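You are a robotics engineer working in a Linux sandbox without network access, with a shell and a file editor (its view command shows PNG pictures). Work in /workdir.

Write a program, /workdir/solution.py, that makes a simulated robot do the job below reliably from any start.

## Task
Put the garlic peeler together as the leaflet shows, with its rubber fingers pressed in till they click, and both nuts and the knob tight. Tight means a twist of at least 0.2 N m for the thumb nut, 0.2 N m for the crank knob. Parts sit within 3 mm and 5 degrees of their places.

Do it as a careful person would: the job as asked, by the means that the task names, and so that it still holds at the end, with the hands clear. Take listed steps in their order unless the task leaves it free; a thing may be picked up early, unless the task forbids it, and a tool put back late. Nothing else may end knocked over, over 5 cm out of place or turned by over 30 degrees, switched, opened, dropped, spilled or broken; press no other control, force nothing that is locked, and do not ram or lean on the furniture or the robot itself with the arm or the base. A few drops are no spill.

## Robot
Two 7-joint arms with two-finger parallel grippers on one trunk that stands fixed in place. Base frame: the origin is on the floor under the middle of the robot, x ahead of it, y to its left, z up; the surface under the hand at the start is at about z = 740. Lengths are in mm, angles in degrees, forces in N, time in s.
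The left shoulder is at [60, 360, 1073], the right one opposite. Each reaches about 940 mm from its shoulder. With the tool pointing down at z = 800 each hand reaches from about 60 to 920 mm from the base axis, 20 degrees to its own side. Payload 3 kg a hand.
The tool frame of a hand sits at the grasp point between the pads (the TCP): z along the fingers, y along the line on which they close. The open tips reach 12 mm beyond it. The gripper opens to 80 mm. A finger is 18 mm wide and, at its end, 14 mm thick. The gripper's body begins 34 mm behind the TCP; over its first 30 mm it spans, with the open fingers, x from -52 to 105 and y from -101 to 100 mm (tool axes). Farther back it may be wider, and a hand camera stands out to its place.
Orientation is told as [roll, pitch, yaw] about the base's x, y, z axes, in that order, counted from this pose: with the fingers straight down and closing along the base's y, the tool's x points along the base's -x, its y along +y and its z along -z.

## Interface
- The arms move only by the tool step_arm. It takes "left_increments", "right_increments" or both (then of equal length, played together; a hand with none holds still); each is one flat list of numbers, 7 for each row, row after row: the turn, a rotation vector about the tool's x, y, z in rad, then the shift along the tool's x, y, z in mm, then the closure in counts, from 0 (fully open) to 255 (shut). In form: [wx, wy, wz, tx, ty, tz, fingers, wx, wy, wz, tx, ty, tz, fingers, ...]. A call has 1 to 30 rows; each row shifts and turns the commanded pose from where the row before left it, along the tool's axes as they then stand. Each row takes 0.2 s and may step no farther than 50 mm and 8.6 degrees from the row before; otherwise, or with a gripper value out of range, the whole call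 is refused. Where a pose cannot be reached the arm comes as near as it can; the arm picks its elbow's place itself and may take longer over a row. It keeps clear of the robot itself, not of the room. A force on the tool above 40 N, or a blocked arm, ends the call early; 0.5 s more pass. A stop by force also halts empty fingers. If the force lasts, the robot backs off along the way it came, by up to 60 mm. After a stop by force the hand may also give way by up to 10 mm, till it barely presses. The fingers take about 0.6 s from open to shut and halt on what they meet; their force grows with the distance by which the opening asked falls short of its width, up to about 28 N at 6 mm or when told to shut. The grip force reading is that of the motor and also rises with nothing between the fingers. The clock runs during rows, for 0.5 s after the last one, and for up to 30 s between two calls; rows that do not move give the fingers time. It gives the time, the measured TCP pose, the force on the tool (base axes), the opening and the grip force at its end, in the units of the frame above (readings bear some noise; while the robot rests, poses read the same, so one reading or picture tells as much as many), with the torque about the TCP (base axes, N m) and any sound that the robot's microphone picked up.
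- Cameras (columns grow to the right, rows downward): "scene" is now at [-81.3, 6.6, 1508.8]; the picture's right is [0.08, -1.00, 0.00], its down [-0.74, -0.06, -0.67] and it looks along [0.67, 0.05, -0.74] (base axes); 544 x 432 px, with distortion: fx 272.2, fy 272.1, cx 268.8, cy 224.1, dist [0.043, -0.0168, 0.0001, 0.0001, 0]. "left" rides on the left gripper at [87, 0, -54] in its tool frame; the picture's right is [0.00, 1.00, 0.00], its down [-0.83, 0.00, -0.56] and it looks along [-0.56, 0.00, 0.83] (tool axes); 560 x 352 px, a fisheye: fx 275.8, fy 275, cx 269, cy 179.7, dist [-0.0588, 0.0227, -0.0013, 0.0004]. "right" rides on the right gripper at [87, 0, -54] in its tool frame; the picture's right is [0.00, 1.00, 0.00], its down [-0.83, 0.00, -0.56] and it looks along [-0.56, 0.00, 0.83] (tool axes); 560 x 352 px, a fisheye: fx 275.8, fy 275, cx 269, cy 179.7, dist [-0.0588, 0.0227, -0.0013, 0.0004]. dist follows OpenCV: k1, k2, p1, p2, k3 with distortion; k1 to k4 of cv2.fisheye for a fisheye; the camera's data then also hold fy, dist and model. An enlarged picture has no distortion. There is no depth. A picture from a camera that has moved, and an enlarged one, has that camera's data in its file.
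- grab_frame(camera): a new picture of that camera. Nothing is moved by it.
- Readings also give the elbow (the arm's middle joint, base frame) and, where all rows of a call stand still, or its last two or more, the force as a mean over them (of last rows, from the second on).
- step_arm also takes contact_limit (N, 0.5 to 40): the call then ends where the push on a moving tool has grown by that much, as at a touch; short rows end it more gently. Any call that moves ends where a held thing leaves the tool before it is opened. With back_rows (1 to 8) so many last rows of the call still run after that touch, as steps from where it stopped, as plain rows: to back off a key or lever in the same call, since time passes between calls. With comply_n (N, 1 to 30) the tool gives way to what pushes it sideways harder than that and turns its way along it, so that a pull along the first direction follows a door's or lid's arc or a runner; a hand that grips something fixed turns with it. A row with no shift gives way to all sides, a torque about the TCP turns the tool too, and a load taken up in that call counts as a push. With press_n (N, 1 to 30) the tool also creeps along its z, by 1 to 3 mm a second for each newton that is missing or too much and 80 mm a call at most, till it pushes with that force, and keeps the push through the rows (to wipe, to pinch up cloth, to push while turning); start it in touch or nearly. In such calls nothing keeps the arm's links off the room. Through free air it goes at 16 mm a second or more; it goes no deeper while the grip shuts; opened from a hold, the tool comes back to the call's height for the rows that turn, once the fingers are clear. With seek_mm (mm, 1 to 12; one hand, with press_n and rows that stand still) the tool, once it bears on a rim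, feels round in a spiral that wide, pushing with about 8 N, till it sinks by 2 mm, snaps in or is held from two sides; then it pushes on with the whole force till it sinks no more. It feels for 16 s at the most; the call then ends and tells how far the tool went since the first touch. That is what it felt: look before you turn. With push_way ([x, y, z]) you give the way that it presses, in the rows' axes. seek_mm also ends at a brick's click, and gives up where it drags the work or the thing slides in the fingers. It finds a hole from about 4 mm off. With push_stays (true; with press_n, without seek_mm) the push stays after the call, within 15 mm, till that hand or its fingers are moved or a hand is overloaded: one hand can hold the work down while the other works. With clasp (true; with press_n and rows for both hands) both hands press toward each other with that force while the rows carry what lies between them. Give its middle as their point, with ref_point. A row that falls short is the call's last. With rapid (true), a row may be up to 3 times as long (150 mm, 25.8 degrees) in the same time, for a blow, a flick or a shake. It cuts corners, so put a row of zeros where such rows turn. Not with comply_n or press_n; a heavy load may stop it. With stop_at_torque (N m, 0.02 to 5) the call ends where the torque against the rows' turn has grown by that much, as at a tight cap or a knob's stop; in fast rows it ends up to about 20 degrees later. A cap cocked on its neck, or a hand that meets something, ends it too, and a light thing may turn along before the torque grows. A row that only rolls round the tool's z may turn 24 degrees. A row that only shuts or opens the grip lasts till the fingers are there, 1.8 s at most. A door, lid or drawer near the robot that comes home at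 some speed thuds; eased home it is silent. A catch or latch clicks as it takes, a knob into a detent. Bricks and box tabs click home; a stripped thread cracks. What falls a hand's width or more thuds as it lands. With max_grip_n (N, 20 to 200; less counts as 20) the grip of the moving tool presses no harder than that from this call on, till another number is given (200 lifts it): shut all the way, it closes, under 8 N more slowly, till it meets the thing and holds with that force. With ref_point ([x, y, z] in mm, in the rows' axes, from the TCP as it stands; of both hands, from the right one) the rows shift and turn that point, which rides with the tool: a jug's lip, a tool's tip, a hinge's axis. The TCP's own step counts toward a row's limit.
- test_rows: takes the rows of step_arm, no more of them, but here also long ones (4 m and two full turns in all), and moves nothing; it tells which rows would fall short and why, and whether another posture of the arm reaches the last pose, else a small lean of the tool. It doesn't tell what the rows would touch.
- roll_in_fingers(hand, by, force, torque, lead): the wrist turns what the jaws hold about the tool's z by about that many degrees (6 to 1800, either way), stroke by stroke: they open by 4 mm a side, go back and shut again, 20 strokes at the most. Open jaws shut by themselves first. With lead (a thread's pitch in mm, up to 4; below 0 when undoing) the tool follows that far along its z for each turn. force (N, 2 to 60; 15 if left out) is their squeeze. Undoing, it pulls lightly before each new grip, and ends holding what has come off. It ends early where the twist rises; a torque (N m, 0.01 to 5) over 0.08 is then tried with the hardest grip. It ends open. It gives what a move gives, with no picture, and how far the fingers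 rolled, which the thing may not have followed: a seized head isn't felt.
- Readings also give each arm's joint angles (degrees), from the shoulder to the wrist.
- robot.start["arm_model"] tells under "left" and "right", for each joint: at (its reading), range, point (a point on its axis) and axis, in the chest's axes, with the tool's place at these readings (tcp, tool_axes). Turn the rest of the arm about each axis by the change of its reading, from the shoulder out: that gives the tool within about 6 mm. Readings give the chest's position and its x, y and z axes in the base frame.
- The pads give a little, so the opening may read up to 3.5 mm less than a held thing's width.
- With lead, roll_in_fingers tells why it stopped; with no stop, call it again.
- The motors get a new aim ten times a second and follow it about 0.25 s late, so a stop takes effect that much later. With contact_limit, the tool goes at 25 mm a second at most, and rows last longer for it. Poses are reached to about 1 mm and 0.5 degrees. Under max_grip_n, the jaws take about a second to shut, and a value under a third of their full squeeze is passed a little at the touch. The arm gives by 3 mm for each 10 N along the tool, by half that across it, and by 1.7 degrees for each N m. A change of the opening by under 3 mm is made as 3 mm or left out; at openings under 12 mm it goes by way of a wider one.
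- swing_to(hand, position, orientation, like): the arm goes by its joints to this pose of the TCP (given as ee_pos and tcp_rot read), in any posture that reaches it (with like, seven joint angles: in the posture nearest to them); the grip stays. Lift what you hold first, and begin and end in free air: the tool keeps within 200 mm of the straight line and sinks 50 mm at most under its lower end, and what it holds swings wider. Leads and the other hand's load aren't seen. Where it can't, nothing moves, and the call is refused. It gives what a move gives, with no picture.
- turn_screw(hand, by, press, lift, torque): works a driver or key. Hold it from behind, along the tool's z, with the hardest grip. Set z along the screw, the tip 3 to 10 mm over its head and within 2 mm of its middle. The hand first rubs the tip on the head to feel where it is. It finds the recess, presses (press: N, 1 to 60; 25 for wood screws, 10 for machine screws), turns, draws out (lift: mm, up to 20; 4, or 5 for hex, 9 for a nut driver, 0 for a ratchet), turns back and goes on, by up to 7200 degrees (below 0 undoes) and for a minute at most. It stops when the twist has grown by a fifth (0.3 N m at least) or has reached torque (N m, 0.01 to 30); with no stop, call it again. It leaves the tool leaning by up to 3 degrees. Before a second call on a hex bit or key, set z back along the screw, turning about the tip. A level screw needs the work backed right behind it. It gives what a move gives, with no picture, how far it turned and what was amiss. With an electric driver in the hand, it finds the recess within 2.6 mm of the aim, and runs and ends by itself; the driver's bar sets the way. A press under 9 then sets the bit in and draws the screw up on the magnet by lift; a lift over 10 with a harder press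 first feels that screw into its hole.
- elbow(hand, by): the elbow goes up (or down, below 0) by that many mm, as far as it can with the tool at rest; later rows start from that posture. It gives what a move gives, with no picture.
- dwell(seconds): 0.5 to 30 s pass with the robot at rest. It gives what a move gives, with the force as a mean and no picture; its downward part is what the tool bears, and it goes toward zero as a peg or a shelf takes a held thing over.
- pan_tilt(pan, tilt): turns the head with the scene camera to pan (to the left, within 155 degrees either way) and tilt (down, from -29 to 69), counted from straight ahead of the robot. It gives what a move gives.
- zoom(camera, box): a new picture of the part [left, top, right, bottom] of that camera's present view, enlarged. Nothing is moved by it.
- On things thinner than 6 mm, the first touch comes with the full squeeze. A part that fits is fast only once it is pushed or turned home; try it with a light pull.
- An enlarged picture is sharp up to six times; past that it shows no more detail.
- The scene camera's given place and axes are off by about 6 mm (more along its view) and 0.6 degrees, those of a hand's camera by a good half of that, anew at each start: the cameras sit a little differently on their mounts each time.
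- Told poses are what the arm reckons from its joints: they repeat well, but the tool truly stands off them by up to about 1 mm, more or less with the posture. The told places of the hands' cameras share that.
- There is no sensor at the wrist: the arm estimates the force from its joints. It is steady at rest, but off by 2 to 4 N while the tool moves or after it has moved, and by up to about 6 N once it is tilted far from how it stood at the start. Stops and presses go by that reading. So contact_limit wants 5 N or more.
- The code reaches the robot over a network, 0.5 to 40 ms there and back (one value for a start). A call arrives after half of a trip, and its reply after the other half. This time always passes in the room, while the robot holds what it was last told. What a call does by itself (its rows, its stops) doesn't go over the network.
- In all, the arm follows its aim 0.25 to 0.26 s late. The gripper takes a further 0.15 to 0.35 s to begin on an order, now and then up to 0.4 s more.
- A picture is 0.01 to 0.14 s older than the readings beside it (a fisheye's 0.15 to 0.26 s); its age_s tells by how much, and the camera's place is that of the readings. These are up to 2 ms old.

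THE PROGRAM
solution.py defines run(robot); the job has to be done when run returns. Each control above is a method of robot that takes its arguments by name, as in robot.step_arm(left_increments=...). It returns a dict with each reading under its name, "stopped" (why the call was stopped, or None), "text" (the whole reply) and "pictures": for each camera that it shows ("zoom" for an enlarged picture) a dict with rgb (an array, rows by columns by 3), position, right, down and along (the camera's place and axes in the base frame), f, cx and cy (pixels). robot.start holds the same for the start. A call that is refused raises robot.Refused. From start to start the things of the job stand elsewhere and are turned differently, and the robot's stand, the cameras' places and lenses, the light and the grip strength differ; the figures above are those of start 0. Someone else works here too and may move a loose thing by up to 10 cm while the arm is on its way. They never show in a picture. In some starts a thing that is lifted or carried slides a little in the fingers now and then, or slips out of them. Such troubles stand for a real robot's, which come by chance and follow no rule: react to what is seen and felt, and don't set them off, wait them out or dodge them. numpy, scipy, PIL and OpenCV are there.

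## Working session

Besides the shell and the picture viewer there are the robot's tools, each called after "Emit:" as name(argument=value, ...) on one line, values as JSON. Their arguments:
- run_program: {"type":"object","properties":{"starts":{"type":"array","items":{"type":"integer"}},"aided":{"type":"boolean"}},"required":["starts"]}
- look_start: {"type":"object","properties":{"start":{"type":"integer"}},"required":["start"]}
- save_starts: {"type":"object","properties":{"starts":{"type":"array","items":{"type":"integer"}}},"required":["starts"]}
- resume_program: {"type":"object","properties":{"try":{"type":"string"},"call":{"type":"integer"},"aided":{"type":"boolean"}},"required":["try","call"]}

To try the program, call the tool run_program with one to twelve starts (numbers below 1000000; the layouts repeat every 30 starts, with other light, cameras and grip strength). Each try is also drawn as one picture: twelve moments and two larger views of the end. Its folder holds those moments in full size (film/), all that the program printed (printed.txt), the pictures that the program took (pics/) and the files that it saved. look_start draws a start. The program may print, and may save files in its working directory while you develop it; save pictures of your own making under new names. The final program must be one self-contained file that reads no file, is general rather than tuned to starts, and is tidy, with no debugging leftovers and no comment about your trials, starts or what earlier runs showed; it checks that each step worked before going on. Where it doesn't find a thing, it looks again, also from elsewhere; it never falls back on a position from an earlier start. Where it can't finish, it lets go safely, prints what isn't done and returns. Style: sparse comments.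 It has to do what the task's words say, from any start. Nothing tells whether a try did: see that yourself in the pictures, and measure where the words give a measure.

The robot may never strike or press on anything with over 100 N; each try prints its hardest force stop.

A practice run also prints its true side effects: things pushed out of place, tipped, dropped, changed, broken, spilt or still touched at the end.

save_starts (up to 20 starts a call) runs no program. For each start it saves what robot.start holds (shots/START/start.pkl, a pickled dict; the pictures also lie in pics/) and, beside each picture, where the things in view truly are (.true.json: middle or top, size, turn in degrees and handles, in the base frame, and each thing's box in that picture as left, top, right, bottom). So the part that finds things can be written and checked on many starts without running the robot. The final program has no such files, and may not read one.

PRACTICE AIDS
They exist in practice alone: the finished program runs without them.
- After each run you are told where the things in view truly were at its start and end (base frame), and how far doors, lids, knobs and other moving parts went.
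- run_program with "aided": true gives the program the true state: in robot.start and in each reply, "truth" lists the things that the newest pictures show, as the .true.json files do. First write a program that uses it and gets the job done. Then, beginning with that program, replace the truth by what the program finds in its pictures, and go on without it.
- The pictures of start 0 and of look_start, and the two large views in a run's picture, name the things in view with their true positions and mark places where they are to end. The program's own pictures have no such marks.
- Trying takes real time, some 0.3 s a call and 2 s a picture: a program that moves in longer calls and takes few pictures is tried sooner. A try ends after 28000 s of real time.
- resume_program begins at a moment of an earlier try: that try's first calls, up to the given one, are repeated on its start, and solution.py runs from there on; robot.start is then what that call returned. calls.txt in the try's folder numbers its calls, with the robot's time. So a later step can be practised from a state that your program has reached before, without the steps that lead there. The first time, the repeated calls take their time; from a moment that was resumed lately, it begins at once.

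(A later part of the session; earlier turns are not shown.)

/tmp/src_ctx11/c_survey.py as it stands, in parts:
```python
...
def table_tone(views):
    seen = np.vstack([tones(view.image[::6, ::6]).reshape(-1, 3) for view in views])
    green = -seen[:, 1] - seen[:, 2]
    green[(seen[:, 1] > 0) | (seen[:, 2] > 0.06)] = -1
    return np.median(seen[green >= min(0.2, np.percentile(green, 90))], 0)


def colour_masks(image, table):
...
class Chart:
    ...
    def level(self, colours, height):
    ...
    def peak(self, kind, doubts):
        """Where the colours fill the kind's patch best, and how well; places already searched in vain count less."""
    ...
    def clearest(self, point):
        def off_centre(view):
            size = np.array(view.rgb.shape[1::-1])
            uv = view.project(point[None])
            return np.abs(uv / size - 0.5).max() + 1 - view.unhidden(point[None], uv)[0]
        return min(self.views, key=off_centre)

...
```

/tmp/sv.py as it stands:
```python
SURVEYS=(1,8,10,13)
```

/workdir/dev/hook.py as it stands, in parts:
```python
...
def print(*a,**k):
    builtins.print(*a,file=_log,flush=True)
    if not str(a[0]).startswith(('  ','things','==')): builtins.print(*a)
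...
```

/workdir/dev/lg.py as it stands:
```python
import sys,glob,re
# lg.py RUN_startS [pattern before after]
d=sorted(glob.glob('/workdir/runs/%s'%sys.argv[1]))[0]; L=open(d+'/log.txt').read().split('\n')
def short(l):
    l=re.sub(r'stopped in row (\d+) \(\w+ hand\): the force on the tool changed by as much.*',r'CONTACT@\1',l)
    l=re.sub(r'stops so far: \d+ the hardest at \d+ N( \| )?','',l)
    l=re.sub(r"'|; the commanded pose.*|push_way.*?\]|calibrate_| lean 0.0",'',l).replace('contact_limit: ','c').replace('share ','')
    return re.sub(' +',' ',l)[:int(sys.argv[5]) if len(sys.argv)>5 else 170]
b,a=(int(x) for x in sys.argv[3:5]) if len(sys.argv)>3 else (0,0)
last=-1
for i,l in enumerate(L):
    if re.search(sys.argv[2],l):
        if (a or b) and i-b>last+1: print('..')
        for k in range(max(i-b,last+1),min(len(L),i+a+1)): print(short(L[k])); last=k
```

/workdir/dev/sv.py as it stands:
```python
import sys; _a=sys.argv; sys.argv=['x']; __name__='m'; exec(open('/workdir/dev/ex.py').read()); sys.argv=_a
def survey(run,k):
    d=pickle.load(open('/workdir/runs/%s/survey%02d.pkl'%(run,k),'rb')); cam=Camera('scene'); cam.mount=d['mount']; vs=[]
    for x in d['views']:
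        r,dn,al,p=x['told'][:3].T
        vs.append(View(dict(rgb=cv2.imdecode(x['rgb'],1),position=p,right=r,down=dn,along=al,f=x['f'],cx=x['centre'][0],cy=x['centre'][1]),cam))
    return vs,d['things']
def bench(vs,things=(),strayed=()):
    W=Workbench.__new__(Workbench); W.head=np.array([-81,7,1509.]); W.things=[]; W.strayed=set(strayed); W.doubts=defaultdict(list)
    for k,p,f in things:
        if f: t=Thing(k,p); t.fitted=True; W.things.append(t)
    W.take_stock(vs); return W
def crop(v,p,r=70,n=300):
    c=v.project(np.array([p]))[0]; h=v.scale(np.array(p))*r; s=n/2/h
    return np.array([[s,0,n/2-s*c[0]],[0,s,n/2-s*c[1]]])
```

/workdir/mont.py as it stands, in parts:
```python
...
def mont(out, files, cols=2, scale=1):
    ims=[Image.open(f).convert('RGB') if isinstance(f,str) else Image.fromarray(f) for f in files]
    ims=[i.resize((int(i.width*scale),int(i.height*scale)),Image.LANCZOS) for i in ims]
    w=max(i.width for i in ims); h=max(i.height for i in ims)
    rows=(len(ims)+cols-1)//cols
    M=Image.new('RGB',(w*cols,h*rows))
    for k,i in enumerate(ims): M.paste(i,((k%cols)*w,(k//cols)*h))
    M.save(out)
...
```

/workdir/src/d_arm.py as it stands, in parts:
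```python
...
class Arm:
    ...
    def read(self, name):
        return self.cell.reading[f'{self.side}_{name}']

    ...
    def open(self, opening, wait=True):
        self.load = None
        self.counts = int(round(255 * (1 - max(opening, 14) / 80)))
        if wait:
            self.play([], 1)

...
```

```bash
cd /workdir; cat > /tmp/d1.py <<'E'
exec(open('/workdir/dev/sv.py').read())
vs,things=survey('038_start101',4)
W=bench(vs,things,['drum'])
print([t.kind for t in W.things],W.top.peak('drum',[]))
p=np.array([448,-104,791.]); v=W.top.clearest(p); M=crop(v,p,130,450)
m=v.image; masks=colour_masks(v.image,table_tone(vs))
ims=[cv2.warpAffine(v.rgb,M,(450,450)),cv2.warpAffine(np.dstack([masks['blue']]*3).astype(np.uint8)*255,M,(450,450))]
L=W.top.level(['blue'],70); c=((1060-448)//2,(800+104)//2)
ims.append(cv2.resize((np.dstack([L[c[0]-75:c[0]+75,c[1]-75:c[1]+75]]*3)*255).astype(np.uint8),(450,450)))
mont('/workdir/v/a.png',ims,3)
E
timeout 100 python /tmp/d1.py; python dev/lg.py 037_start62 'snap False' 5 12 170
```

```text
['base', 'shaft', 'rotor', 'pan', 'finger', 'finger', 'finger', 'finger', 'finger', 'finger', 'leaflet', 'bar', 'rails', 'block', 'knob', 'bush', 'nut', 'nut', 'crank'] (0.374793142080307, array([ 474., -106.,  740.]), np.int64(0))
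..
 [19] l spot boss 0.97 d[-0.1 -0.1 0.1] r[ 0. 0. -0.] -> [668. 79.9 740.1] yaw 80.0
 TRUTH {name: skin pan, centre: [669.0, 80.0, 804.0], yaw: 156.0, tilt: 0, foot_top_z: [792.0, 815.0]}
 [20] l check_hold pan 0.86 d[ 1.4 0.1 -0.1] r[ 0.1 -0.4 -1. ] -> [667.8 80.2 792.4] yaw 51.2
 #69 t138 l {c9} p[614.1 130.1 775.2] e[0.4 -0.6 2.7] F[-2 -1 6] w3.8 
 > lower left [ 0.8 -0.5 1.1] tilt 0.4 F[-1.6, -0.8, 5.8]
 > pressed snap False z 1.1 F[-1.6, -0.8, 5.8]
 TRUTH {name: skin pan, centre: [670.0, 80.0, 766.0], yaw: 154.0, tilt: 0, foot_top_z: [755.0, 777.0]}
 [21] l spot pan 0.82 d[0.2 0.2 0.5] r[ 0. -0. 0.] -> [668.1 80.1 754.5] yaw 50.0
== step 1 rotor call 73 t 143 real 164
 [22] r spot boss 0.97 d[ 0.8 -0.2 -0.9] r[ 0. 0. -0.] -> [668.7 79.7 739.1] yaw 80.0
 [23] r spot rotor 0.97 d[ 0.4 0.1 -0.7] r[ 0. -0. -0.4] -> [494.5 260.7 739.3] yaw 29.6
 [24] r spot rotor 0.92 d[-0.1 -0.2 0.2] r[ 0. 0. -0.] -> [494.3 260.5 739.5] yaw 89.6
 both 0.94 d[ 0. 0.1 -0. ] -> [494.4 260.6 739.4] yaw 89.6
 #85 t171 r {c9} p[494.3 260.8 765.2] e[-0.0 -0.9 -0.2] F[0 0 1] w38.4 
 > grasp rotor [494. 261. 739.] w28.2/28.0 cost 0.0 gap 28.0
 [25] r check_hold rotor 0.88 d[1. 0.2 0.1] r[ 0.1 -0.3 0.1] -> [494.9 260.1 778.9] yaw 89.5 lean 0.1
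 TRUTH {name: peeler rotor, centre: [669.0, 79.0, 810.0], yaw: -100.0, tilt: 0, foot_top_z: [792.0, 828.0]}
 [26] r check_hold rotor 0.87 d[ 0. -0.1 0. ] r[-0. 0. -0.] -> [668.7 79.6 791.8] yaw 79.8
 #95 t188 r {c9} p[669.4 80.5 790.7] e[0.7 -0.2 0.9] F[-1 1 2] w28.2 
 > lower left [ 0.6 -0.2 -0.5] tilt 0.1 F[-0.7, 0.6, 1.5]
 #96 t190 r {c18} p[669.4 80.5 790.6] e[0.7 -0.2 15.8] F[0 0 1] w28.2 CONTACT@7
 > pressed snap False z -0.6 F[-0.4, 0.5, 1.2]
 TRUTH {name: peeler rotor, centre: [670.0, 79.0, 782.0], yaw: -100.0, tilt: 0, foot_top_z: [765.0, 800.0]}
 [27] r spot rotor 0.91 d[ 0.6 0.2 -0.7] r[ 0. -0. -0.1] -> [669.3 79.9 764.3] yaw 79.9
== step 2 finger call 100 t 194 real 211
 [28] l spot rotor 0.88 d[ 0. 0.4 -0.2] r[ 0. -0. 0.3] -> [669.3 80.3 764.8] yaw 80.2
 [29] r spot finger 0.98 d[-0.3 -1.1 0.5] r[ 0. 0. -0.4] -> [476.6 62. 748.6] yaw 135.2 lean 92.2
 [30] r spot finger 0.28 d[-0.5 -1.1 0. ] r[0. 0. 4.8] -> [446.9 88.8 748.2] yaw -39.6 lean 92.2
 [31] r spot finger 0.99 d[ 1.4 -0.7 0.6] r[ 0. 0. -0.] -> [478. 61.3 749.3] yaw 135.2 lean 92.2
 both 0.48 d[-1.5 0.8 -1.2] -> [476.5 62. 748.1] yaw 134.9 lean 92.2
 #114 t233 r {c9} p[467.8 69.5 752.9] e[-0.1 0.1 0.2] F[0 -1 0] w24.0 
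 > grasp finger [477. 62. 748.] w13.1/14.0 cost 0.0 gap 15.4
 [32] r check_hold finger 0.94 d[-0.8 1.2 0. ] r[ 0. -0.5 0.1] -> [469.8 -3.6 819.2] yaw 90.0 lean 46.4
 [33] l receive finger 0.98 d[ 0.7 -0.6 0.1] r[-0.1 0.3 -0. ] -> [469.3 -3.5 818.6] yaw 89.9 lean 46.1
..
 > lower left [0. 0. 6.7] tilt 0.2 F[-0.8, -0.4, 2.5]
 #491 t1004 r {press_n: 30 seek_mm: 3 } p[631.9 65.9 799.4] e[-0.5 1.7 -8.0] F[-2 -2 4] w13.1 the right tool went since the first touch: [-0.5 1.3 -7.3] | stopped in row 
 #492 t1006 r {c18} p[631.9 66.0 799.3] e[0.0 0.1 14.9] F[-2 -2 5] w13.1 CONTACT@7
 TRUTH {name: rubber finger, centre: [700.0, 53.0, 790.0], yaw: 109.0, tilt: 5, foot_top_z: [769.0, 810.0]}
 #493 t1010 r {c31} p[632.9 68.1 793.8] e[1.0 2.1 16.0] F[-13 -6 32] w13.4 
 > pressed snap False z -5.7 F[-5.7, -3.1, 6.8]
 [100] r check_hold finger 0.40 d[-2.8 0. 0.2] r[-0.3 3. 0.1] -> [634.4 70.3 780.5] yaw -126.7 lean 1.9
 [101] r check_hold finger 0.99 d[ 2.6 -5.5 0. ] r[-0.2 0. -3.4] -> [631.1 65.7 786.2] yaw -126.5 lean 2.3
 TRUTH {name: rubber finger, centre: [661.0, 86.0, 852.0], yaw: 132.0, tilt: 1, foot_top_z: [831.0, 872.0]}
 [102] r spot rotor 0.94 d[ 0.4 -0.9 -1.1] r[ 0. -0. -3.9] -> [669.7 79.5 763.9] yaw 79.7
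 [103] r check_hold finger 1.00 d[-0. -0. -0.] r[0.1 0. 0.1] -> [632.1 65.4 782.7] yaw -40.2
 TRUTH {name: rubber finger, centre: [708.0, 92.0, 790.0], yaw: -128.0, tilt: 3, foot_top_z: [769.0, 810.0]}
 #504 t1027 r {c9} p[628.6 68.3 795.0] e[-0.4 -0.1 1.7] F[-3 -2 4] w13.4 
 > lower left [-0.2 0.3 -0.4] tilt 0.1 F[-3.1, -1.7, 4.3]
 #505 t1029 r {c18} p[628.5 68.4 794.7] e[-0.5 0.0 16.4] F[-5 -3 5] w13.4 heard: snap | CONTACT@9
 > pressed snap True z -0.7 F[-4.8, -2.7, 5.0]
 TRUTH {name: rubber finger, centre: [631.0, 67.0, 787.0], yaw: 128.0, tilt: 0, foot_top_z: [767.0, 807.0]}
 TRUTH {name: rubber finger, centre: [662.0, 39.0, 787.0], yaw: -132.0, tilt: 0, foot_top_z: [767.0, 807.0]}
..
 TRUTH {name: drive shaft, centre: [669.0, 80.0, 873.0], yaw: -43.0, tilt: 0, foot_top_z: [829.0, 916.0]}
 [108] l check_hold shaft 0.90 d[-0.2 0. 0.1] r[-0. 0.1 -0.2] -> [667.4 81.1 828.7] yaw -43.3
 #532 t1083 l {c9} p[669.8 80.3 846.0] e[0.3 0.2 2.7] F[-2 1 6] w13.1 
 > lower left [0. 0.6 0.6] tilt 0.3 F[-1.5, 1.2, 5.6]
 #533 t1086 l {c20} p[671.7 78.1 844.8] e[2.2 -2.0 17.5] F[-3 2 2] w13.4 CONTACT@11
 > pressed snap False z -0.6 F[-2.8, 1.5, 2.3]
 TRUTH {name: drive shaft, centre: [669.0, 80.0, 830.0], yaw: -41.0, tilt: 1, foot_top_z: [786.0, 874.0]}
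 [109] l spot shaft 0.91 d[-0.4 0.6 0.4] r[ 0. -0. 2.1] -> [668.7 80.4 785.9] yaw -41.5
== step 9 drum call 537 t 1090 real 1134
 [110] l spot rotor 0.91 d[-0.2 -0.1 -0.4] r[-0. 0. 7.7] -> [669. 79.8 764.6] yaw 84.0
 [111] l spot drum 0.97 d[-1.3 -0.3 0.4] r[0. 0. 0.] -> [ 691.2 -147.3 741. ] yaw -135.0 lean 0.2
 [112] l spot drum 0.99 d[ 0. -0.2 -0.6] r[ 0. 0. -0.] -> [ 691.2 -147.5 740.4] yaw -135.0 lean 0.2
 both 0.92 d[0. 0. 0.1] -> [ 691.3 -147.5 740.6] yaw -135.0 lean 0.2
 #545 t1105 l {c9} p[644.0 -99.8 812.1] e[0.5 0.1 -0.0] F[0 1 1] w14.4 
 > grasp drum [ 691. -147. 741.] w3.5/4.7 cost 0.0 gap 28.0
 [113] l check_hold drum 0.97 d[ 3.5 -0.9 0.1] r[0.4 0.2 0.5] -> [ 690.4 -145.2 782.1] yaw -135.1
 [114] l check_hold drum 0.97 d[2.9 1.3 0.6] r[0. 0.1 0. ] -> [ 691.2 -145.7 781.3] yaw -135.0
 TRUTH {name: peeling drum, centre: [670.0, 80.0, 917.0], yaw: -23.0, tilt: 1, foot_top_z: [879.0, 954.0]}
 [115] l check_hold drum 0.97 d[-0.5 0.1 0. ] r[ 0.1 -0.1 -0.4] -> [669.4 79.5 881.6] yaw -80.8
 #556 t1125 l {c9} p[604.3 67.3 829.6] e[0.4 -1.0 3.6] F[-3 4 4] w3.5 
 > lower left [ 0.2 -0.2 1.8] tilt 0.1 F[-2.8, 4.0, 4.3]
 > pressed snap False z 1.8 F[-2.8, 4.0, 4.3]
 TRUTH {name: peeling drum, centre: [670.0, 79.0, 794.0], yaw: -23.0, tilt: 0, foot_top_z: [758.0, 831.0]}
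 [116] l spot drum 0.96 d[ 0.3 -0.2 0.8] r[ 0. -0. -0.] -> [669.3 79.6 759.3] yaw -81.0
== step 10 bar call 560 t 1129 real 1176
 [117] l spot bar 0.94 d[-0.2 0.5 1. ] r[ 0. -0. -0.2] -> [561.4 65.8 753. ] yaw 88.3
 [118] l spot bar 0.92 d[ 0.3 -0.5 0.1] r[ 0. -0. -0.] -> [561.7 65.2 753.1] yaw -91.7
 both 0.89 d[-0.1 0.2 0.1] -> [561.7 65.4 753.2] yaw -91.7
 #568 t1143 l {c9} p[559.0 -34.9 769.4] e[-0.1 -0.1 0.3] F[-2 3 1] w47.4 
 > grasp bar [562. 65. 753.] w37.8/38.0 cost 2.9 gap 6.6
 TRUTH {name: bearing bar, centre: [571.0, 272.0, 765.0], yaw: 45.0, tilt: 10, foot_top_z: [740.0, 789.0]}
 #577 t1164 l {c9} p[640.7 340.8 757.8] e[-0.4 -0.0 3.3] F[-1 1 1] w37.8 CONTACT@26
 > lower left [ 0.3 -0.2 1.7] tilt 0.2 F[-1.2, 0.7, 1.0]
 TRUTH {name: bearing bar, centre: [571.0, 270.0, 745.0], yaw: 45.0, tilt: 0, foot_top_z: [740.0, 750.0]}
..
 #602 t1203 l {c9} p[669.8 80.9 863.1] e[0.1 -0.2 -0.1] F[-1 0 -1] w37.8 
 [125] l check_hold bar 0.91 d[ 0.5 -0.1 -0.1] r[-0.5 -0. -0. ] -> [669.3 80.9 849.8] yaw -100.5 lean 1.0
 #604 t1205 l {c9} p[669.6 80.6 855.7] e[-0.1 -0.5 11.6] F[0 2 0] w37.8 CONTACT@9
 #605 t1211 l {press_n: 12 seek_mm: 3 } p[669.8 80.6 845.6] e[0.2 0.0 -10.1] F[0 0 1] w37.8 the left tool went since the first touch: [-0.2 0.0 -10.2] | stopped in row 3 
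 #606 t1212 l {c12} p[669.8 80.7 845.6] e[0.0 0.1 12.0] F[-1 0 1] w37.8 CONTACT@6
 > pressed snap False z 0.2 F[-0.7, 0.5, 1.4]
 TRUTH {name: bearing bar, centre: [670.0, 80.0, 837.0], yaw: 80.0, tilt: 0, foot_top_z: [832.0, 842.0]}
 [126] l spot bar 0.92 d[0.3 2.6 0.9] r[ 0. -0. -0.2] -> [669.6 82.8 832.9] yaw -100.5
== step 11 nut call 610 t 1216 real 1296
 [127] l spot stud 0.84 d[-0.2 0.3 0.2] r[ 0. 0. -0.] -> [686.4 176.9 740.3] yaw 79.8
 [128] l spot nut 0.85 d[-0.1 1.2 0.5] r[0. 0. 0.5] -> [ 411.6 -202.6 740.5] yaw -20.2
 [129] l spot nut 0.84 d[-0.2 -0.4 -0.1] r[ 0. -0. -0.1] -> [ 411.4 -203. 740.4] yaw -20.3
 both 0.59 d[0.1 0.4 0.1] -> [ 411.6 -202.6 740.5] yaw -20.2
 #618 t1229 l {c9} p[412.0 -202.7 756.1] e[0.4 -0.1 -0.1] F[-1 0 1] w36.8 
 > grasp nut [ 412. -203. 741.] w26.6/27.0 cost 0.0 gap 12.2
 [130] l check_hold nut 0.91 d[ 0.2 -0.4 -0.3] r[ 0. -0.1 0.2] -> [ 411.3 -202.2 780.5] yaw -20.3 lean 0.6
 TRUTH {name: thumb nut, centre: [688.0, 176.0, 874.0], yaw: -130.0, tilt: 0, foot_top_z: [866.0, 882.0]}
 [131] l check_hold nut 0.85 d[ 0.1 -0. -0. ] r[ 0. 0. -0.1] -> [687. 176.4 866.3] yaw -70.5 lean 0.7
 #629 t1247 l {c9} p[686.1 176.3 865.8] e[-0.9 -0.2 10.3] F[0 1 1] w26.6 CONTACT@10
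 > lower left [-0.6 -0.1 8.3] tilt 0.2 F[0.2, 0.6, 1.2]
 > pressed snap False z 8.3 F[0.2, 0.6, 1.2]
 TRUTH {name: thumb nut, centre: [686.0, 176.0, 855.0], yaw: -131.0, tilt: 0, foot_top_z: [847.0, 863.0]}
 keys [stopped, text, t, chest position, chest axes, head pan, tilt, stops so far, fingers rolled, strokes, truth, pictures]
 #630 t1299 roll_in_fingers l {hand: left by: 720 force: 25 torque: 0.28 lead: 1.5} p[686.2 176.4 863.5] e[0.1 0.1 -2.3] F[-1 1 -1] w41.9 [4 34 13 103 -11 45 -48] fingers
 #632 t1345 roll_in_fingers l {hand: left by: 720 force: 25 torque: 0.28 lead: 1.5} p[685.8 176.3 861.2] e[-0.0 -0.4 -1.6] F[0 -1 0] w41.3 [-16 40 37 102 -32 49 -166] fin
 TRUTH {name: thumb nut, centre: [686.0, 176.0, 850.0], yaw: -127.0, tilt: 0, foot_top_z: [842.0, 858.0]}
 #634 t1395 roll_in_fingers l {hand: left by: 720 force: 25 torque: 0.28 lead: 1.5} p[685.8 176.4 857.5] e[-0.0 -0.3 -2.3] F[0 0 -2] w41.3 [-17 41 38 102 -32 49 -166] fin
 [132] l tighten nut 0.83 d[-0.5 -0.1 0.3] r[ 0. 0. -7.3] -> [685.3 176.6 842.3] yaw -7.3
 #642 t1408 l {stop_at_torque: 0.55} p[685.0 177.0 857.4] e[-0.2 -0.1 -0.2] F[1 1 0] w26.2 stopped in row 4 (left hand): the torque grew by the amount asked
 [133] l tighten nut 0.87 d[-0.1 -0.1 0.3] r[ 0. 0. -12.1] -> [685.2 176.6 842.3] yaw -19.4
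 #648 t1419 l {stop_at_torque: 0.55} p[686.1 176.2 857.5] e[0.8 -0.4 0.0] F[2 2 -1] w26.2 M[-0.33 -0.28 0.42]
 [134] l tighten nut 0.85 d[0.2 0.2 0.6] r[ 0. 0. -13.9] -> [685.4 176.8 842.6] yaw -33.3
 #654 t1427 l {stop_at_torque: 0.55} p[685.2 176.7 857.4] e[-0.0 0.1 -0.1] F[0 1 0] w26.2 stopped in row 2 (left hand): the torque grew by the amount asked
..
 [140] r check_hold nut 0.91 d[ 0.2 -0.1 0. ] r[-0.1 -0.1 -0.1] -> [406.7 158.3 780. ] yaw 141.8
 TRUTH {name: thumb nut, centre: [653.0, -17.0, 874.0], yaw: -115.0, tilt: 0, foot_top_z: [866.0, 883.0]}
 [141] r check_hold nut 0.90 d[-0. 0. 0.] r[-0. 0. -0.] -> [652.7 -15.9 865.9] yaw 64.8
 #689 t1488 r {c9} p[651.5 -16.3 865.6] e[-0.5 0.5 9.4] F[0 -1 1] w26.6 CONTACT@11
 > lower left [-0.2 -0.4 7.6] tilt 0.4 F[0.4, -0.7, 1.1]
 > pressed snap False z 7.6 F[0.4, -0.7, 1.1]
 TRUTH {name: thumb nut, centre: [651.0, -17.0, 855.0], yaw: -114.0, tilt: 0, foot_top_z: [847.0, 863.0]}
 #690 t1540 roll_in_fingers r {hand: right by: 720 force: 25 torque: 0.28 lead: 1.5} p[651.2 -16.6 863.2] e[-0.3 -0.3 -2.4] F[0 0 0] w41.9 [17 39 16 94 -14 49 -26] finger
 #692 t1587 roll_in_fingers r {hand: right by: 720 force: 25 torque: 0.28 lead: 1.5} p[651.0 -16.2 858.3] e[-0.2 0.3 -3.8] F[0 0 2] w41.3 [37 39 -8 95 7 47 91] fingers ro
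 TRUTH {name: thumb nut, centre: [651.0, -17.0, 850.0], yaw: -110.0, tilt: 0, foot_top_z: [842.0, 858.0]}
 #694 t1637 roll_in_fingers r {hand: right by: 720 force: 25 torque: 0.28 lead: 1.5} p[651.6 -17.2 856.2] e[0.4 -0.7 -2.9] F[0 0 1] w41.3 [37 39 -8 95 7 47 91] fingers ro
 [142] r tighten nut 0.88 d[-0. -0.3 0.1] r[0. 0. 9.1] -> [651.1 -16.8 842.1] yaw 9.1
 #700 t1649 r {stop_at_torque: 0.55} p[651.3 -17.0 857.2] e[0.2 -0.7 0.8] F[0 0 0] w26.2 stopped in row 7 (right hand): the torque grew by the amount asked
 [143] r tighten nut 0.84 d[0.2 0.1 0.3] r[ 0. 0. -25.6] -> [651.4 -16.7 842.3] yaw -16.5
 #707 t1660 r {stop_at_torque: 0.55} p[651.2 -17.0 857.2] e[-0.2 0.0 -0.5] F[-1 0 0] w26.2 stopped in row 14 (right hand): the torque grew by the amount asked
 [144] r tighten nut 0.84 d[ 0. -0.2 -0. ] r[ 0. 0. -2.8] -> [651.4 -16.9 842. ] yaw -19.3
 > tighten True
== step 13 bush call 713 t 1667 real 2189
..
 [149] l check_hold bush 0.98 d[-0. -0. 0.] r[ 0. 0.1 -0. ] -> [668.4 80.9 882. ] yaw -70.2
 #736 t1715 l {c9} p[668.7 80.1 864.4] e[0.1 -0.4 8.6] F[1 0 0] w26.2 CONTACT@19
 > lower left [-0. -0.3 7.9] tilt 0.4 F[1.4, 0.2, -0.5]
 #737 t1721 l {press_n: 28 seek_mm: 3 } p[668.5 80.7 855.9] e[-0.2 0.6 -8.5] F[-4 1 3] w26.2 the left tool went since the first touch: [-0.2 0.6 -8.0] | stopped in row 3 
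 #738 t1724 l {c28} p[668.6 80.7 855.8] e[0.1 0.0 19.9] F[-4 2 2] w26.2 CONTACT@10
 > pressed snap False z -0.7 F[-4.3, 1.5, 2.2]
 TRUTH {name: brass bush, centre: [669.0, 80.0, 841.0], yaw: 3.0, tilt: 0, foot_top_z: [832.0, 850.0]}
 #742 t1732 l {c31} p[670.2 81.0 861.9] e[1.6 0.3 14.6] F[0 1 4] w17.9 CONTACT@15
 [150] l spot bush 0.96 d[-0.2 0.2 0.6] r[ 0. -0. -0.] -> [668.3 80.6 832.6] yaw -70.5
== step 14 crank call 746 t 1736 real 2299
 [151] l spot crank 0.83 d[0.6 0.9 1.4] r[-0. 0. -0.9] -> [511. 420.6 741.4] yaw 156.6
 [152] l spot crank 0.74 d[-0.3 -0. 0.1] r[-0. 0. 0.1] -> [510.8 420.6 741.4] yaw 156.6
 both 0.67 d[ 0.2 -0. -0.1] -> [510.9 420.6 741.3] yaw 156.6
 #753 t1747 l {c9} p[508.5 421.5 756.2] e[0.5 0.4 -0.8] F[-3 1 1] w34.9 
 > grasp crank [511. 421. 741.] w25.3/25.2 cost 0.6 gap 28.0
 TRUTH {name: peeler crank, centre: [510.0, 210.0, 803.0], yaw: 0.0, tilt: 0, foot_top_z: [779.0, 827.0]}
 #761 t1766 l {c9} p[479.3 209.8 756.2] e[-0.8 -0.3 1.7] F[0 1 0] w25.3 CONTACT@26
 > lower left [-1.2 -0.1 0.6] tilt 0.4 F[0.3, 0.7, -0.4]
..
 TRUTH {name: peeler crank, centre: [644.0, 102.0, 906.0], yaw: 139.0, tilt: 1, foot_top_z: [882.0, 931.0]}
 [157] r check_hold crank 0.81 d[ 1.2 -0.3 -0.7] r[ 0.7 0.2 -0.6] -> [669.8 79.9 883.1] yaw 138.7 lean 0.3
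 #786 t1816 r {c9} p[666.3 82.3 863.2] e[0.9 -0.6 1.1] F[2 -2 0] w25.3 
 > lower left [ 0.9 -0.6 0.3] tilt 0.1 F[2.3, -2.4, 0.2]
 #787 t1818 r {c20} p[666.4 82.4 863.1] e[1.0 -0.5 17.0] F[1 -1 0] w25.3 CONTACT@9
 > pressed snap False z 0.2 F[0.6, -1.2, -0.1]
 TRUTH {name: peeler crank, centre: [643.0, 102.0, 872.0], yaw: 139.0, tilt: 6, foot_top_z: [844.0, 900.0]}
 [158] r spot crank 0.48 d[ 4.8 -4. -0.4] r[ 0. -0. 0.6] -> [673.3 76.2 849.6] yaw 138.7
 [159] r spot crank 0.78 d[ 0.5 -0.4 -0.5] r[-0. -0. -0.1] -> [668.7 79.6 850.8] yaw 138.0 lean 5.5
== step 15 knob call 791 t 1822 real 2391
 [160] l spot stud 0.88 d[-0.5 0.7 0.9] r[-0. -0. 0.] -> [667.8 80.8 757.9] yaw -41.8
 [161] l spot knob 0.84 d[-0.8 0.1 0.7] r[0. 0. 0.9] -> [474.4 133.6 740.7] yaw 30.2
 #798 t1842 elbow l {hand: left by: 400} p[524.5 104.7 829.8] e[-0.2 0.3 -0.4] F[-1 1 -1] w35.5 [0 24 27 130 -22 30 13] 
 [162] l spot knob 0.84 d[-0.2 -0.6 -0.4] r[ 0. 0. -0.] -> [474.2 133. 740.3] yaw -29.9
 both 0.57 d[0.2 0.6 0.3] -> [474.4 133.6 740.6] yaw -29.9
 #804 t1850 l {c9} p[474.6 134.1 755.9] e[-0.5 0.4 -0.6] F[-1 0 1] w35.5 
 > grasp knob [474. 134. 741.] w26.9/27.0 cost 0.0 gap 28.0
 [163] l check_hold knob 0.97 d[-0.2 0.3 -0.1] r[-0.1 0.2 -0.1] -> [474.5 134. 780.7] yaw -29.8 lean 0.3
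 [164] l check_hold knob 0.96 d[ 0. 0. -0.] r[-0. 0. -0.] -> [667.7 80.8 883.8] yaw -42.0
 #815 t1866 l {c9} p[668.4 80.1 885.2] e[1.0 -0.4 10.3] F[-1 1 0] w26.9 CONTACT@9
 > lower left [ 0.8 -0.9 8. ] tilt 0.1 F[-0.9, 1.3, -0.3]
 > pressed snap False z 8.0 F[-0.9, 1.3, -0.3]
 #817 t1876 r {c8} p[627.7 9.8 882.9] e[-0.7 0.5 -0.4] F[-2 -4 -1] w0.0 
 TRUTH {name: peeler crank, centre: [661.0, 46.0, 872.0], yaw: -103.0, tilt: 5, foot_top_z: [845.0, 900.0]}
 #818 t1920 roll_in_fingers l {hand: left by: 720 force: 25 torque: 0.28 lead: 1.5} p[668.6 79.4 884.0] e[0.2 -0.7 -1.2] F[0 2 -2] w41.9 [-13 44 45 97 -38 55 -175] finger
 #820 t1970 roll_in_fingers l {hand: left by: 720 force: 25 torque: 0.28 lead: 1.5} p[668.5 79.6 879.0] e[-0.1 -0.2 -3.5] F[0 1 0] w41.9 [-9 42 40 97 -33 54 -165] fingers
 #822 t2019 roll_in_fingers l {hand: left by: 720 force: 25 torque: 0.28 lead: 1.5} p[668.2 80.0 876.3] e[-0.4 0.2 -3.2] F[1 -1 0] w41.9 [-9 42 39 98 -33 52 -166] fingers
 [165] l tighten knob 0.87 d[-0.6 -0.1 1.4] r[ 0. 0. -28.8] -> [668. 79.7 863.4] yaw -28.8
 TRUTH {name: rubber finger, centre: [699.0, 51.0, 787.0], yaw: -114.0, tilt: 0, foot_top_z: [767.0, 807.0]}
 TRUTH {name: rubber finger, centre: [659.0, 40.0, 787.0], yaw: 118.0, tilt: 0, foot_top_z: [767.0, 807.0]}
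 #828 t2034 l {stop_at_torque: 0.55} p[668.8 80.5 877.6] e[0.2 1.0 -1.1] F[2 3 0] w26.9 M[-0.26 -0.22 -0.02]
 [166] l tighten knob 0.82 d[-0.2 -0.2 0.9] r[ 0. 0. -28.6] -> [667.8 79.5 862.9] yaw -57.5
 #835 t2048 l {stop_at_torque: 0.55} p[668.6 79.7 877.1] e[0.5 0.4 -0.4] F[0 3 -1] w26.6 M[-0.04 0.11 -0.1]
 [167] l tighten knob 0.84 d[-0.1 0.1 0.6] r[ 0. 0. -26.8] -> [667.7 79.6 862.6] yaw -84.3
```

View /workdir/v/a.png

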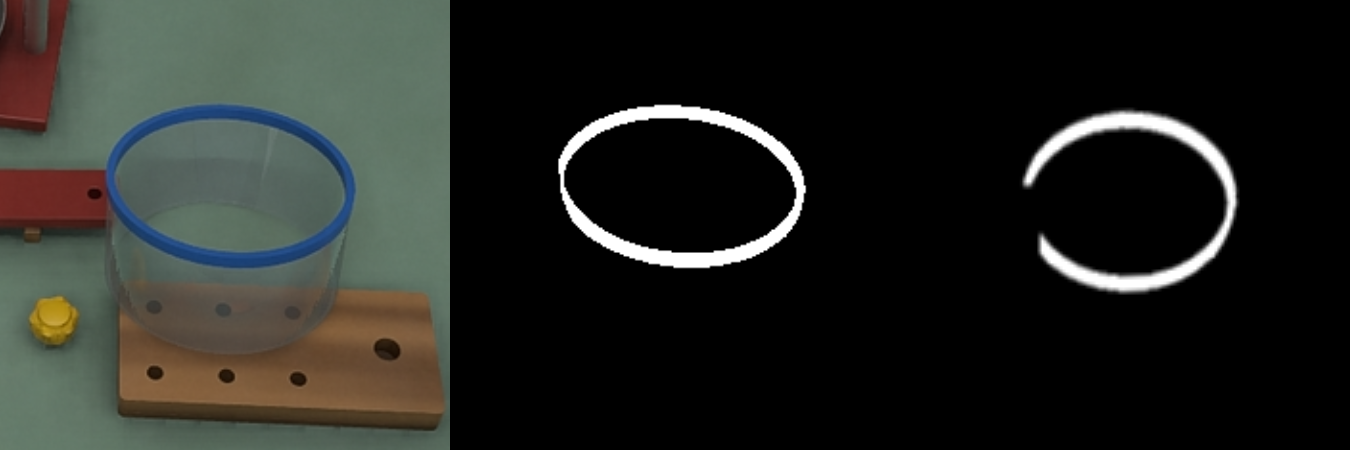

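```bash
cd /workdir; wc -l src/*.py; cat src/a_shapes.py
```

```text
  306 src/a_shapes.py
  224 src/b_vision.py
  183 src/c_survey.py
  334 src/d_arm.py
  155 src/e_plan.py
  349 src/f_job.py
  374 src/g_steps.py
 1925 total
"""Puts the garlic peeler together in the order of its leaflet.

Lengths are in mm and angles in degrees; poses are 4 x 4 matrices in the base frame.
"""
from collections import defaultdict, namedtuple
from contextlib import suppress
from itertools import product

import cv2
import numpy as np
from scipy.optimize import least_squares
from scipy.spatial import ConvexHull

TABLE = 740.0
UP = np.array([0.0, 0.0, 1.0])
inv = np.linalg.inv
norm = np.linalg.norm


class Trouble(Exception):
    """A step did not work out."""


class Stuck(Trouble):
    """There is no way to move a thing as matters stand."""


class Lost(Trouble):
    """A thing is not where it was."""

    def __init__(self, thing, what):
        super().__init__(f'the {thing.kind} {what}')
        self.thing = thing


# ---------------------------------------------------------------- geometry

def shift(x=0.0, y=0.0, z=0.0):
    T = np.eye(4)
    T[:3, 3] = x, y, z
    return T


def spin(vector):
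    T = np.eye(4)
    T[:3, :3] = cv2.Rodrigues(np.radians(np.array(vector, float)))[0]
    return T


def rotation_vector(T):
    return cv2.Rodrigues(T[:3, :3].copy())[0].ravel()


def turn(axis, angle):
    return spin(np.eye(3)['xyz'.index(axis)] * angle)


def flat(x, y, z, yaw=0.0):
    return shift(x, y, z) @ turn('z', yaw)


def apply(T, points):
    return np.asarray(points, float) @ T[:3, :3].T + T[:3, 3]


def bearing(v):
    return np.degrees(np.arctan2(v[1], v[0]))


def wrap(angle, period=360.0):
    return (angle + period / 2) % period - period / 2


def lean(T):
    return np.degrees(np.arccos(np.clip(T[2, 2], -1, 1)))


def angle_between(A, B):
    return np.degrees(norm(rotation_vector(inv(A) @ B)))


def ring(r, z, x=0.0, y=0.0):
    a = np.linspace(0, 2 * np.pi, 12 * int(np.clip(2 + r / 5, 2, 8)), endpoint=False)
    return np.column_stack([x + r * np.cos(a), y + r * np.sin(a), np.full(len(a), z)])


def rosette(outer, inner, z):
    a = np.radians(np.arange(0, 360, 5))
    r = inner + (outer - inner) * (1 + np.cos(6 * a)) / 2
    return np.column_stack([r * np.cos(a), r * np.sin(a), np.full(len(a), z)])


def star(profile):
    """A six-lobed body as three convex solids, one for each pair of lobes."""
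    outlines = [rosette(*row) for row in profile]
    pair = np.r_[-3:4, 33:40]
    return [np.vstack([outline[pair + k] for outline in outlines]) for k in (0, 12, 24)]


def hexagon(across, z):
    a = np.radians(60 * np.arange(6))
    r = across / np.sqrt(3)
    return np.column_stack([r * np.cos(a), r * np.sin(a), np.full(6, z)])


def oblong(hx, hy, z, cut=0.01):
    corner = [(hx, hy - cut), (hx - cut, hy), (cut - hx, hy), (-hx, hy - cut)]
    return np.array([(s * x, s * y, z) for s in (1, -1) for x, y in corner])


def ridges(across, low, high):
    return list(np.stack([hexagon(across, low), hexagon(across, high)], 1))


def stack(*outlines):
    return [np.vstack(pair) for pair in zip(outlines, outlines[1:])]


def lathe(profile, x=0.0):
    return stack(*[ring(r, z, x) for r, z in profile])


def sides(outline):
    return np.stack([outline, np.roll(outline, -1, 0)], 1)


class Shape:
    """What a camera sees of a thing: convex solids for its outline, and sharp edges."""

    def __init__(self, solids=(), edges=(), period=0):
        self.solids = list(solids)
        self.edges = np.concatenate([sides(e) if len(e) > 2 else [e] for e in edges] + [np.zeros((0, 2, 3))])
        self.points = np.vstack(self.solids + list(edges))
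        self.centre = (self.points.min(0) + self.points.max(0)) / 2
        self.radius = norm(self.points - self.centre, axis=1).max()
        self.period = period
        self.faces = [ConvexHull(solid).equations for solid in self.solids if np.ptp(solid[:, 2]) > 0]

    def hides(self, points, eye):
        rays = (eye - points) / norm(eye - points, axis=1)[:, None]
        hidden = np.zeros(len(points), bool)
        for faces in self.faces:
            toward = rays @ faces[:, :3].T + 1e-12
            t = -(points @ faces[:, :3].T + faces[:, 3] + 0.05) / toward
            hidden |= np.where(toward < 0, t, 0).max(1).clip(0) < np.where(toward > 0, t, np.inf).min(1)
        return hidden


# ---------------------------------------------------------------- the parts

POST = 98.0
HANDLE = 65.6
SHAFT_HOLE = 62.0
ROTOR_HOLES = [41.0 * np.array([np.cos(a), np.sin(a)]) for a in np.radians(60 * np.arange(6))]
BLOCK_HOLES = [(x, y) for x in (-70, -30, 10) for y in (-22, 22)]
STUD = [(4, 104), (4, 114.5), (3, 116)]
CRANK_SIDE = [(-12.5, 6.7), (-6.6, 12.6), (6.6, 12.6), (68.2, 8.6), (76, 3.1)]
CRANK_PLATE = np.array([(x, y, 11.8) for x, y in CRANK_SIDE] + [(x, -y, 11.8) for x, y in CRANK_SIDE[::-1]])
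LOBED = star([(14.5, 12.5, 5.8), (14.5, 12.5, 14.7), (13, 11.2, 16)]) + lathe([(13, 4.4), (12.5, 14.7), (11.2, 16)])
CAP = lathe([(10.3, 16), (10.3, 17.4), (9.1, 18.5)])
COLLAR = lathe([(8, 0), (8, 5)])
RIBS = [(r, z + dz) for z in (14, 20, 26, 32) for r, dz in ((6.1, -2), (7.05, 0), (6.1, 2))]

SHAPES = {
    'base': Shape(sum((lathe([(8, 60), (8, 92), (4, 92)] + STUD, x) for x in (-POST, POST)), []),
                  [oblong(115, 65, 14)] + [ring(r, z, x) for x in (-POST, POST)
                                           for r, z in ((8, 92), (3, 116))], 180),
    'boss': Shape([], [ring(14, 22), ring(11, 25), ring(3.25, 42)]),
    'stud': Shape(lathe(STUD), [ring(3, 116)]),
    'bearing': Shape([], [ring(10.35, 10)]),
    'pan': Shape([], [ring(77, 22), ring(75.8, 22), ring(14.3, 2.5)]),
    'rotor': Shape([], [ring(61, 10), ring(13.9, 34.6), hexagon(12.6, 34.6)]
                   + [ring(4.22, 10, *h) for h in ROTOR_HOLES], 60),
    'finger': Shape(lathe([(2.8, 0), (4, 2), (4, 8), (7.9, 8), (7.9, 11), (6.1, 11)] + RIBS
                          + [(5.8, 38), (3.8, 40)])),
    'shaft': Shape(stack(hexagon(12, 2), hexagon(12, 14)) + lathe([(7, 14), (7, 64)])
                   + stack(hexagon(11, 64), hexagon(11, 74.3), hexagon(8.6, 75.5))
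                   + lathe([(4, 75.5), (4, 86.2), (3, 87.5)]),
                   [ring(7, 64), hexagon(11, 64), hexagon(11, 74.3), hexagon(8.6, 75.5), ring(3, 87.5)]
                   + ridges(11, 64, 74.3) + ridges(12, 2, 14), 60),
    'drum': Shape([], [ring(69.5, 72.5), ring(64.8, 72.5)]),
    'bar': Shape([], [oblong(113.3, 18.7, 10, 3), ring(10.35, 10)]
                 + [ring(4.22, 10, x) for x in (-POST, POST)], 180),
    'nut': Shape(LOBED, [rosette(13, 11.2, 16), rosette(4.3, 3.75, 16)], 60),
    'bush': Shape(lathe([(9.3, 0.5), (10, 1.5), (10, 10), (14, 10), (14, 18)]), [ring(14, 18), ring(8.27, 18)]),
    'crank': Shape(lathe([(9.8, 18.2), (11.3, 38.2), (9, 46.4)], HANDLE) + stack(CRANK_PLATE - 11.5 * UP, CRANK_PLATE),
                   [hexagon(12.6, 12), ring(9, 46.4, HANDLE)] + [CRANK_PLATE[[k - 1, k]] for k in (-1, 0, 1)], 360),
    'knob': Shape(LOBED + CAP, [rosette(13, 11.2, 16), ring(9.1, 18.5)], 60),
    'block': Shape([], [oblong(90, 40, 20, 2.5)] + [ring(4.4, 20, *h) for h in BLOCK_HOLES], 360),
}
TOPPLED_SHAPES = {
    'nut': Shape(LOBED + COLLAR, [rosette(4.3, 3.75, 16), ring(4.1, 0)], 60),
    'knob': Shape(LOBED + COLLAR + CAP + lathe([(9.1, 18.5), (6, 19.5), (2, 20)]), [ring(4.1, 0)], 60),
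}


def shape_of(kind, pose):
    return TOPPLED_SHAPES[kind] if kind in TOPPLED_SHAPES and lean(pose) > 25 else SHAPES.get(kind)


def box(hx, hy, low, high, x=0.0):
    return x, hx, hy, 0.0, 0.0, low, high


def rod(r, low, high, x=0.0, bore=0.0):
    return x, 0.0, 0.0, bore, r, low, high


BODIES = {
    'base': [box(115, 65, 0, 14), rod(14, 14, 25), rod(5, 25, 42)]
            + [rod(r, low, high, x) for x in (-POST, POST) for r, low, high in ((8, 14, 92), (4, 92, 116))],
    'pan': [rod(70, 0, 2.5), rod(74, 2.5, 11, bore=68), rod(77, 11, 22, bore=71)],
    'rotor': [rod(61, 0, 10), rod(14, 10, 35)],
    'finger': [rod(4, 0, 8), rod(7.5, 8, 40)],
    'shaft': [rod(7, 0, 75), rod(4, 75, 88)],
    'drum': [rod(69.5, 0, 72.5, bore=64.8)],
    'bar': [box(113.5, 19, 0, 10)],
    'rails': [box(5, 28, 0, 18, x) for x in (-56, 56)] + [box(56, 5, 0, 8)],
    'nut': [rod(14, 0, 16)],
    'bush': [rod(10, 0, 10), rod(14, 10, 18)],
    'crank': [box(44, 12.6, 0, 12, 32), rod(11.5, 12, 48, HANDLE)],
    'knob': [rod(14, 0, 19)],
    'block': [box(90, 40, 0, 20)],
    'leaflet': [box(20, 240, 0, 305, 20)],
}


class Thing:
    """A part or an obstacle where it was last seen."""

    def __init__(self, kind, pose):
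        self.kind = kind
        self.body = np.array(BODIES[kind], float)
        self.fitted = self.seen = False
        self.riders = []
        self.solids = []
        cloud = []
        for x, hx, hy, bore, r, low, high in self.body:
            outlines = [ring(r, z, x) if r else oblong(hx, hy, z) + (x, 0, 0) for z in (low, high)]
            self.solids += [] if bore else stack(*outlines)
            cloud += [a + t * (b - a) for a, b in sides(outlines[0]) for t in np.arange(0, 1, 8 / norm(b - a))]
            cloud += list(outlines[1])
            grid = np.mgrid[-hx - r:hx + r:9, -hy - r:hy + r:9].reshape(2, -1).T
            cloud += [(x + u, v, 0) for u, v in grid if not low and corner_distance(abs(u) - hx, abs(v) - hy) < r - 3]
        self.cloud = np.array(cloud)
        self.radius = norm(self.cloud, axis=1).max()
        self.pose = self.origin = pose

    @property
    def pose(self):
        return self._pose

    @pose.setter
    def pose(self, T):
        cloud = apply(T, self.cloud)
        self.shape = shape_of(self.kind, T)
        self._pose, self.bounds = T, np.array([cloud.min(0) - 1, cloud.max(0) + 1])

    @property
    def place(self):
        return self.pose[:3, 3]

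    def move(self, pose):
        for rider in self.riders:
            rider.move(pose @ inv(self.pose) @ rider.pose)
        self.pose = pose

    def distance(self, points):
        px, py, pz = apply(inv(self.pose), points).T[..., None]
        x, hx, hy, bore, r, low, high = self.body.T
        across = np.maximum(corner_distance(np.abs(px - x) - hx, np.abs(py) - hy) - r, bore - np.hypot(px - x, py))
        return corner_distance(across, np.maximum(low - pz, pz - high)).min(1)


def corner_distance(a, b):
    return np.hypot(np.maximum(a, 0), np.maximum(b, 0)) + np.minimum(np.maximum(a, b), 0)


LYING = shift(z=20) @ turn('y', -92.2)
SAGGING = shift(14) @ turn('y', 5.5) @ shift(-14)
# how a part may lie after a fall, and the round section by which it is picked up then: a point on its axis, its width
LOBED_STANCES = [turn('x', 180)] + [turn('x', a) @ turn('z', b) for a in (90, 38) for b in (0, 30)]
TUMBLES = {
    'shaft': ([turn('y', 90) @ turn('z', a) for a in (0, 30)], (0, 0, 24), 14),
    'nut': (LOBED_STANCES, (0, 0, 14), 27),
    'knob': (LOBED_STANCES, (0, 0, 15), 27),
    'bush': ([turn('x', 90), turn('x', 68), turn('x', 180)], (0, 0, 17), 28),
    'crank': ([turn('x', 90), turn('x', -90), turn('y', 152)], (HANDLE, 0, 36), 22),
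}


def resting(kind, x, y, yaw):
    """The pose of a thing as it lies on the table."""
    if kind in ('finger', 'shaft'):
        return flat(x, y, TABLE + 7.4, yaw) @ inv(LYING) @ shift(z=-24 * (kind == 'shaft'))
    return flat(x, y, TABLE, yaw)


def set_down(thing, T):
    """The thing, turned like T, on the table over the origin."""
    cloud = apply(T, thing.cloud)
    return shift(*-(cloud.min(0) + cloud.max(0))[:2] / 2, TABLE - cloud[:, 2].min()) @ T


def toppled(thing):
    return thing.kind in TUMBLES and lean(thing.pose) > 45
```

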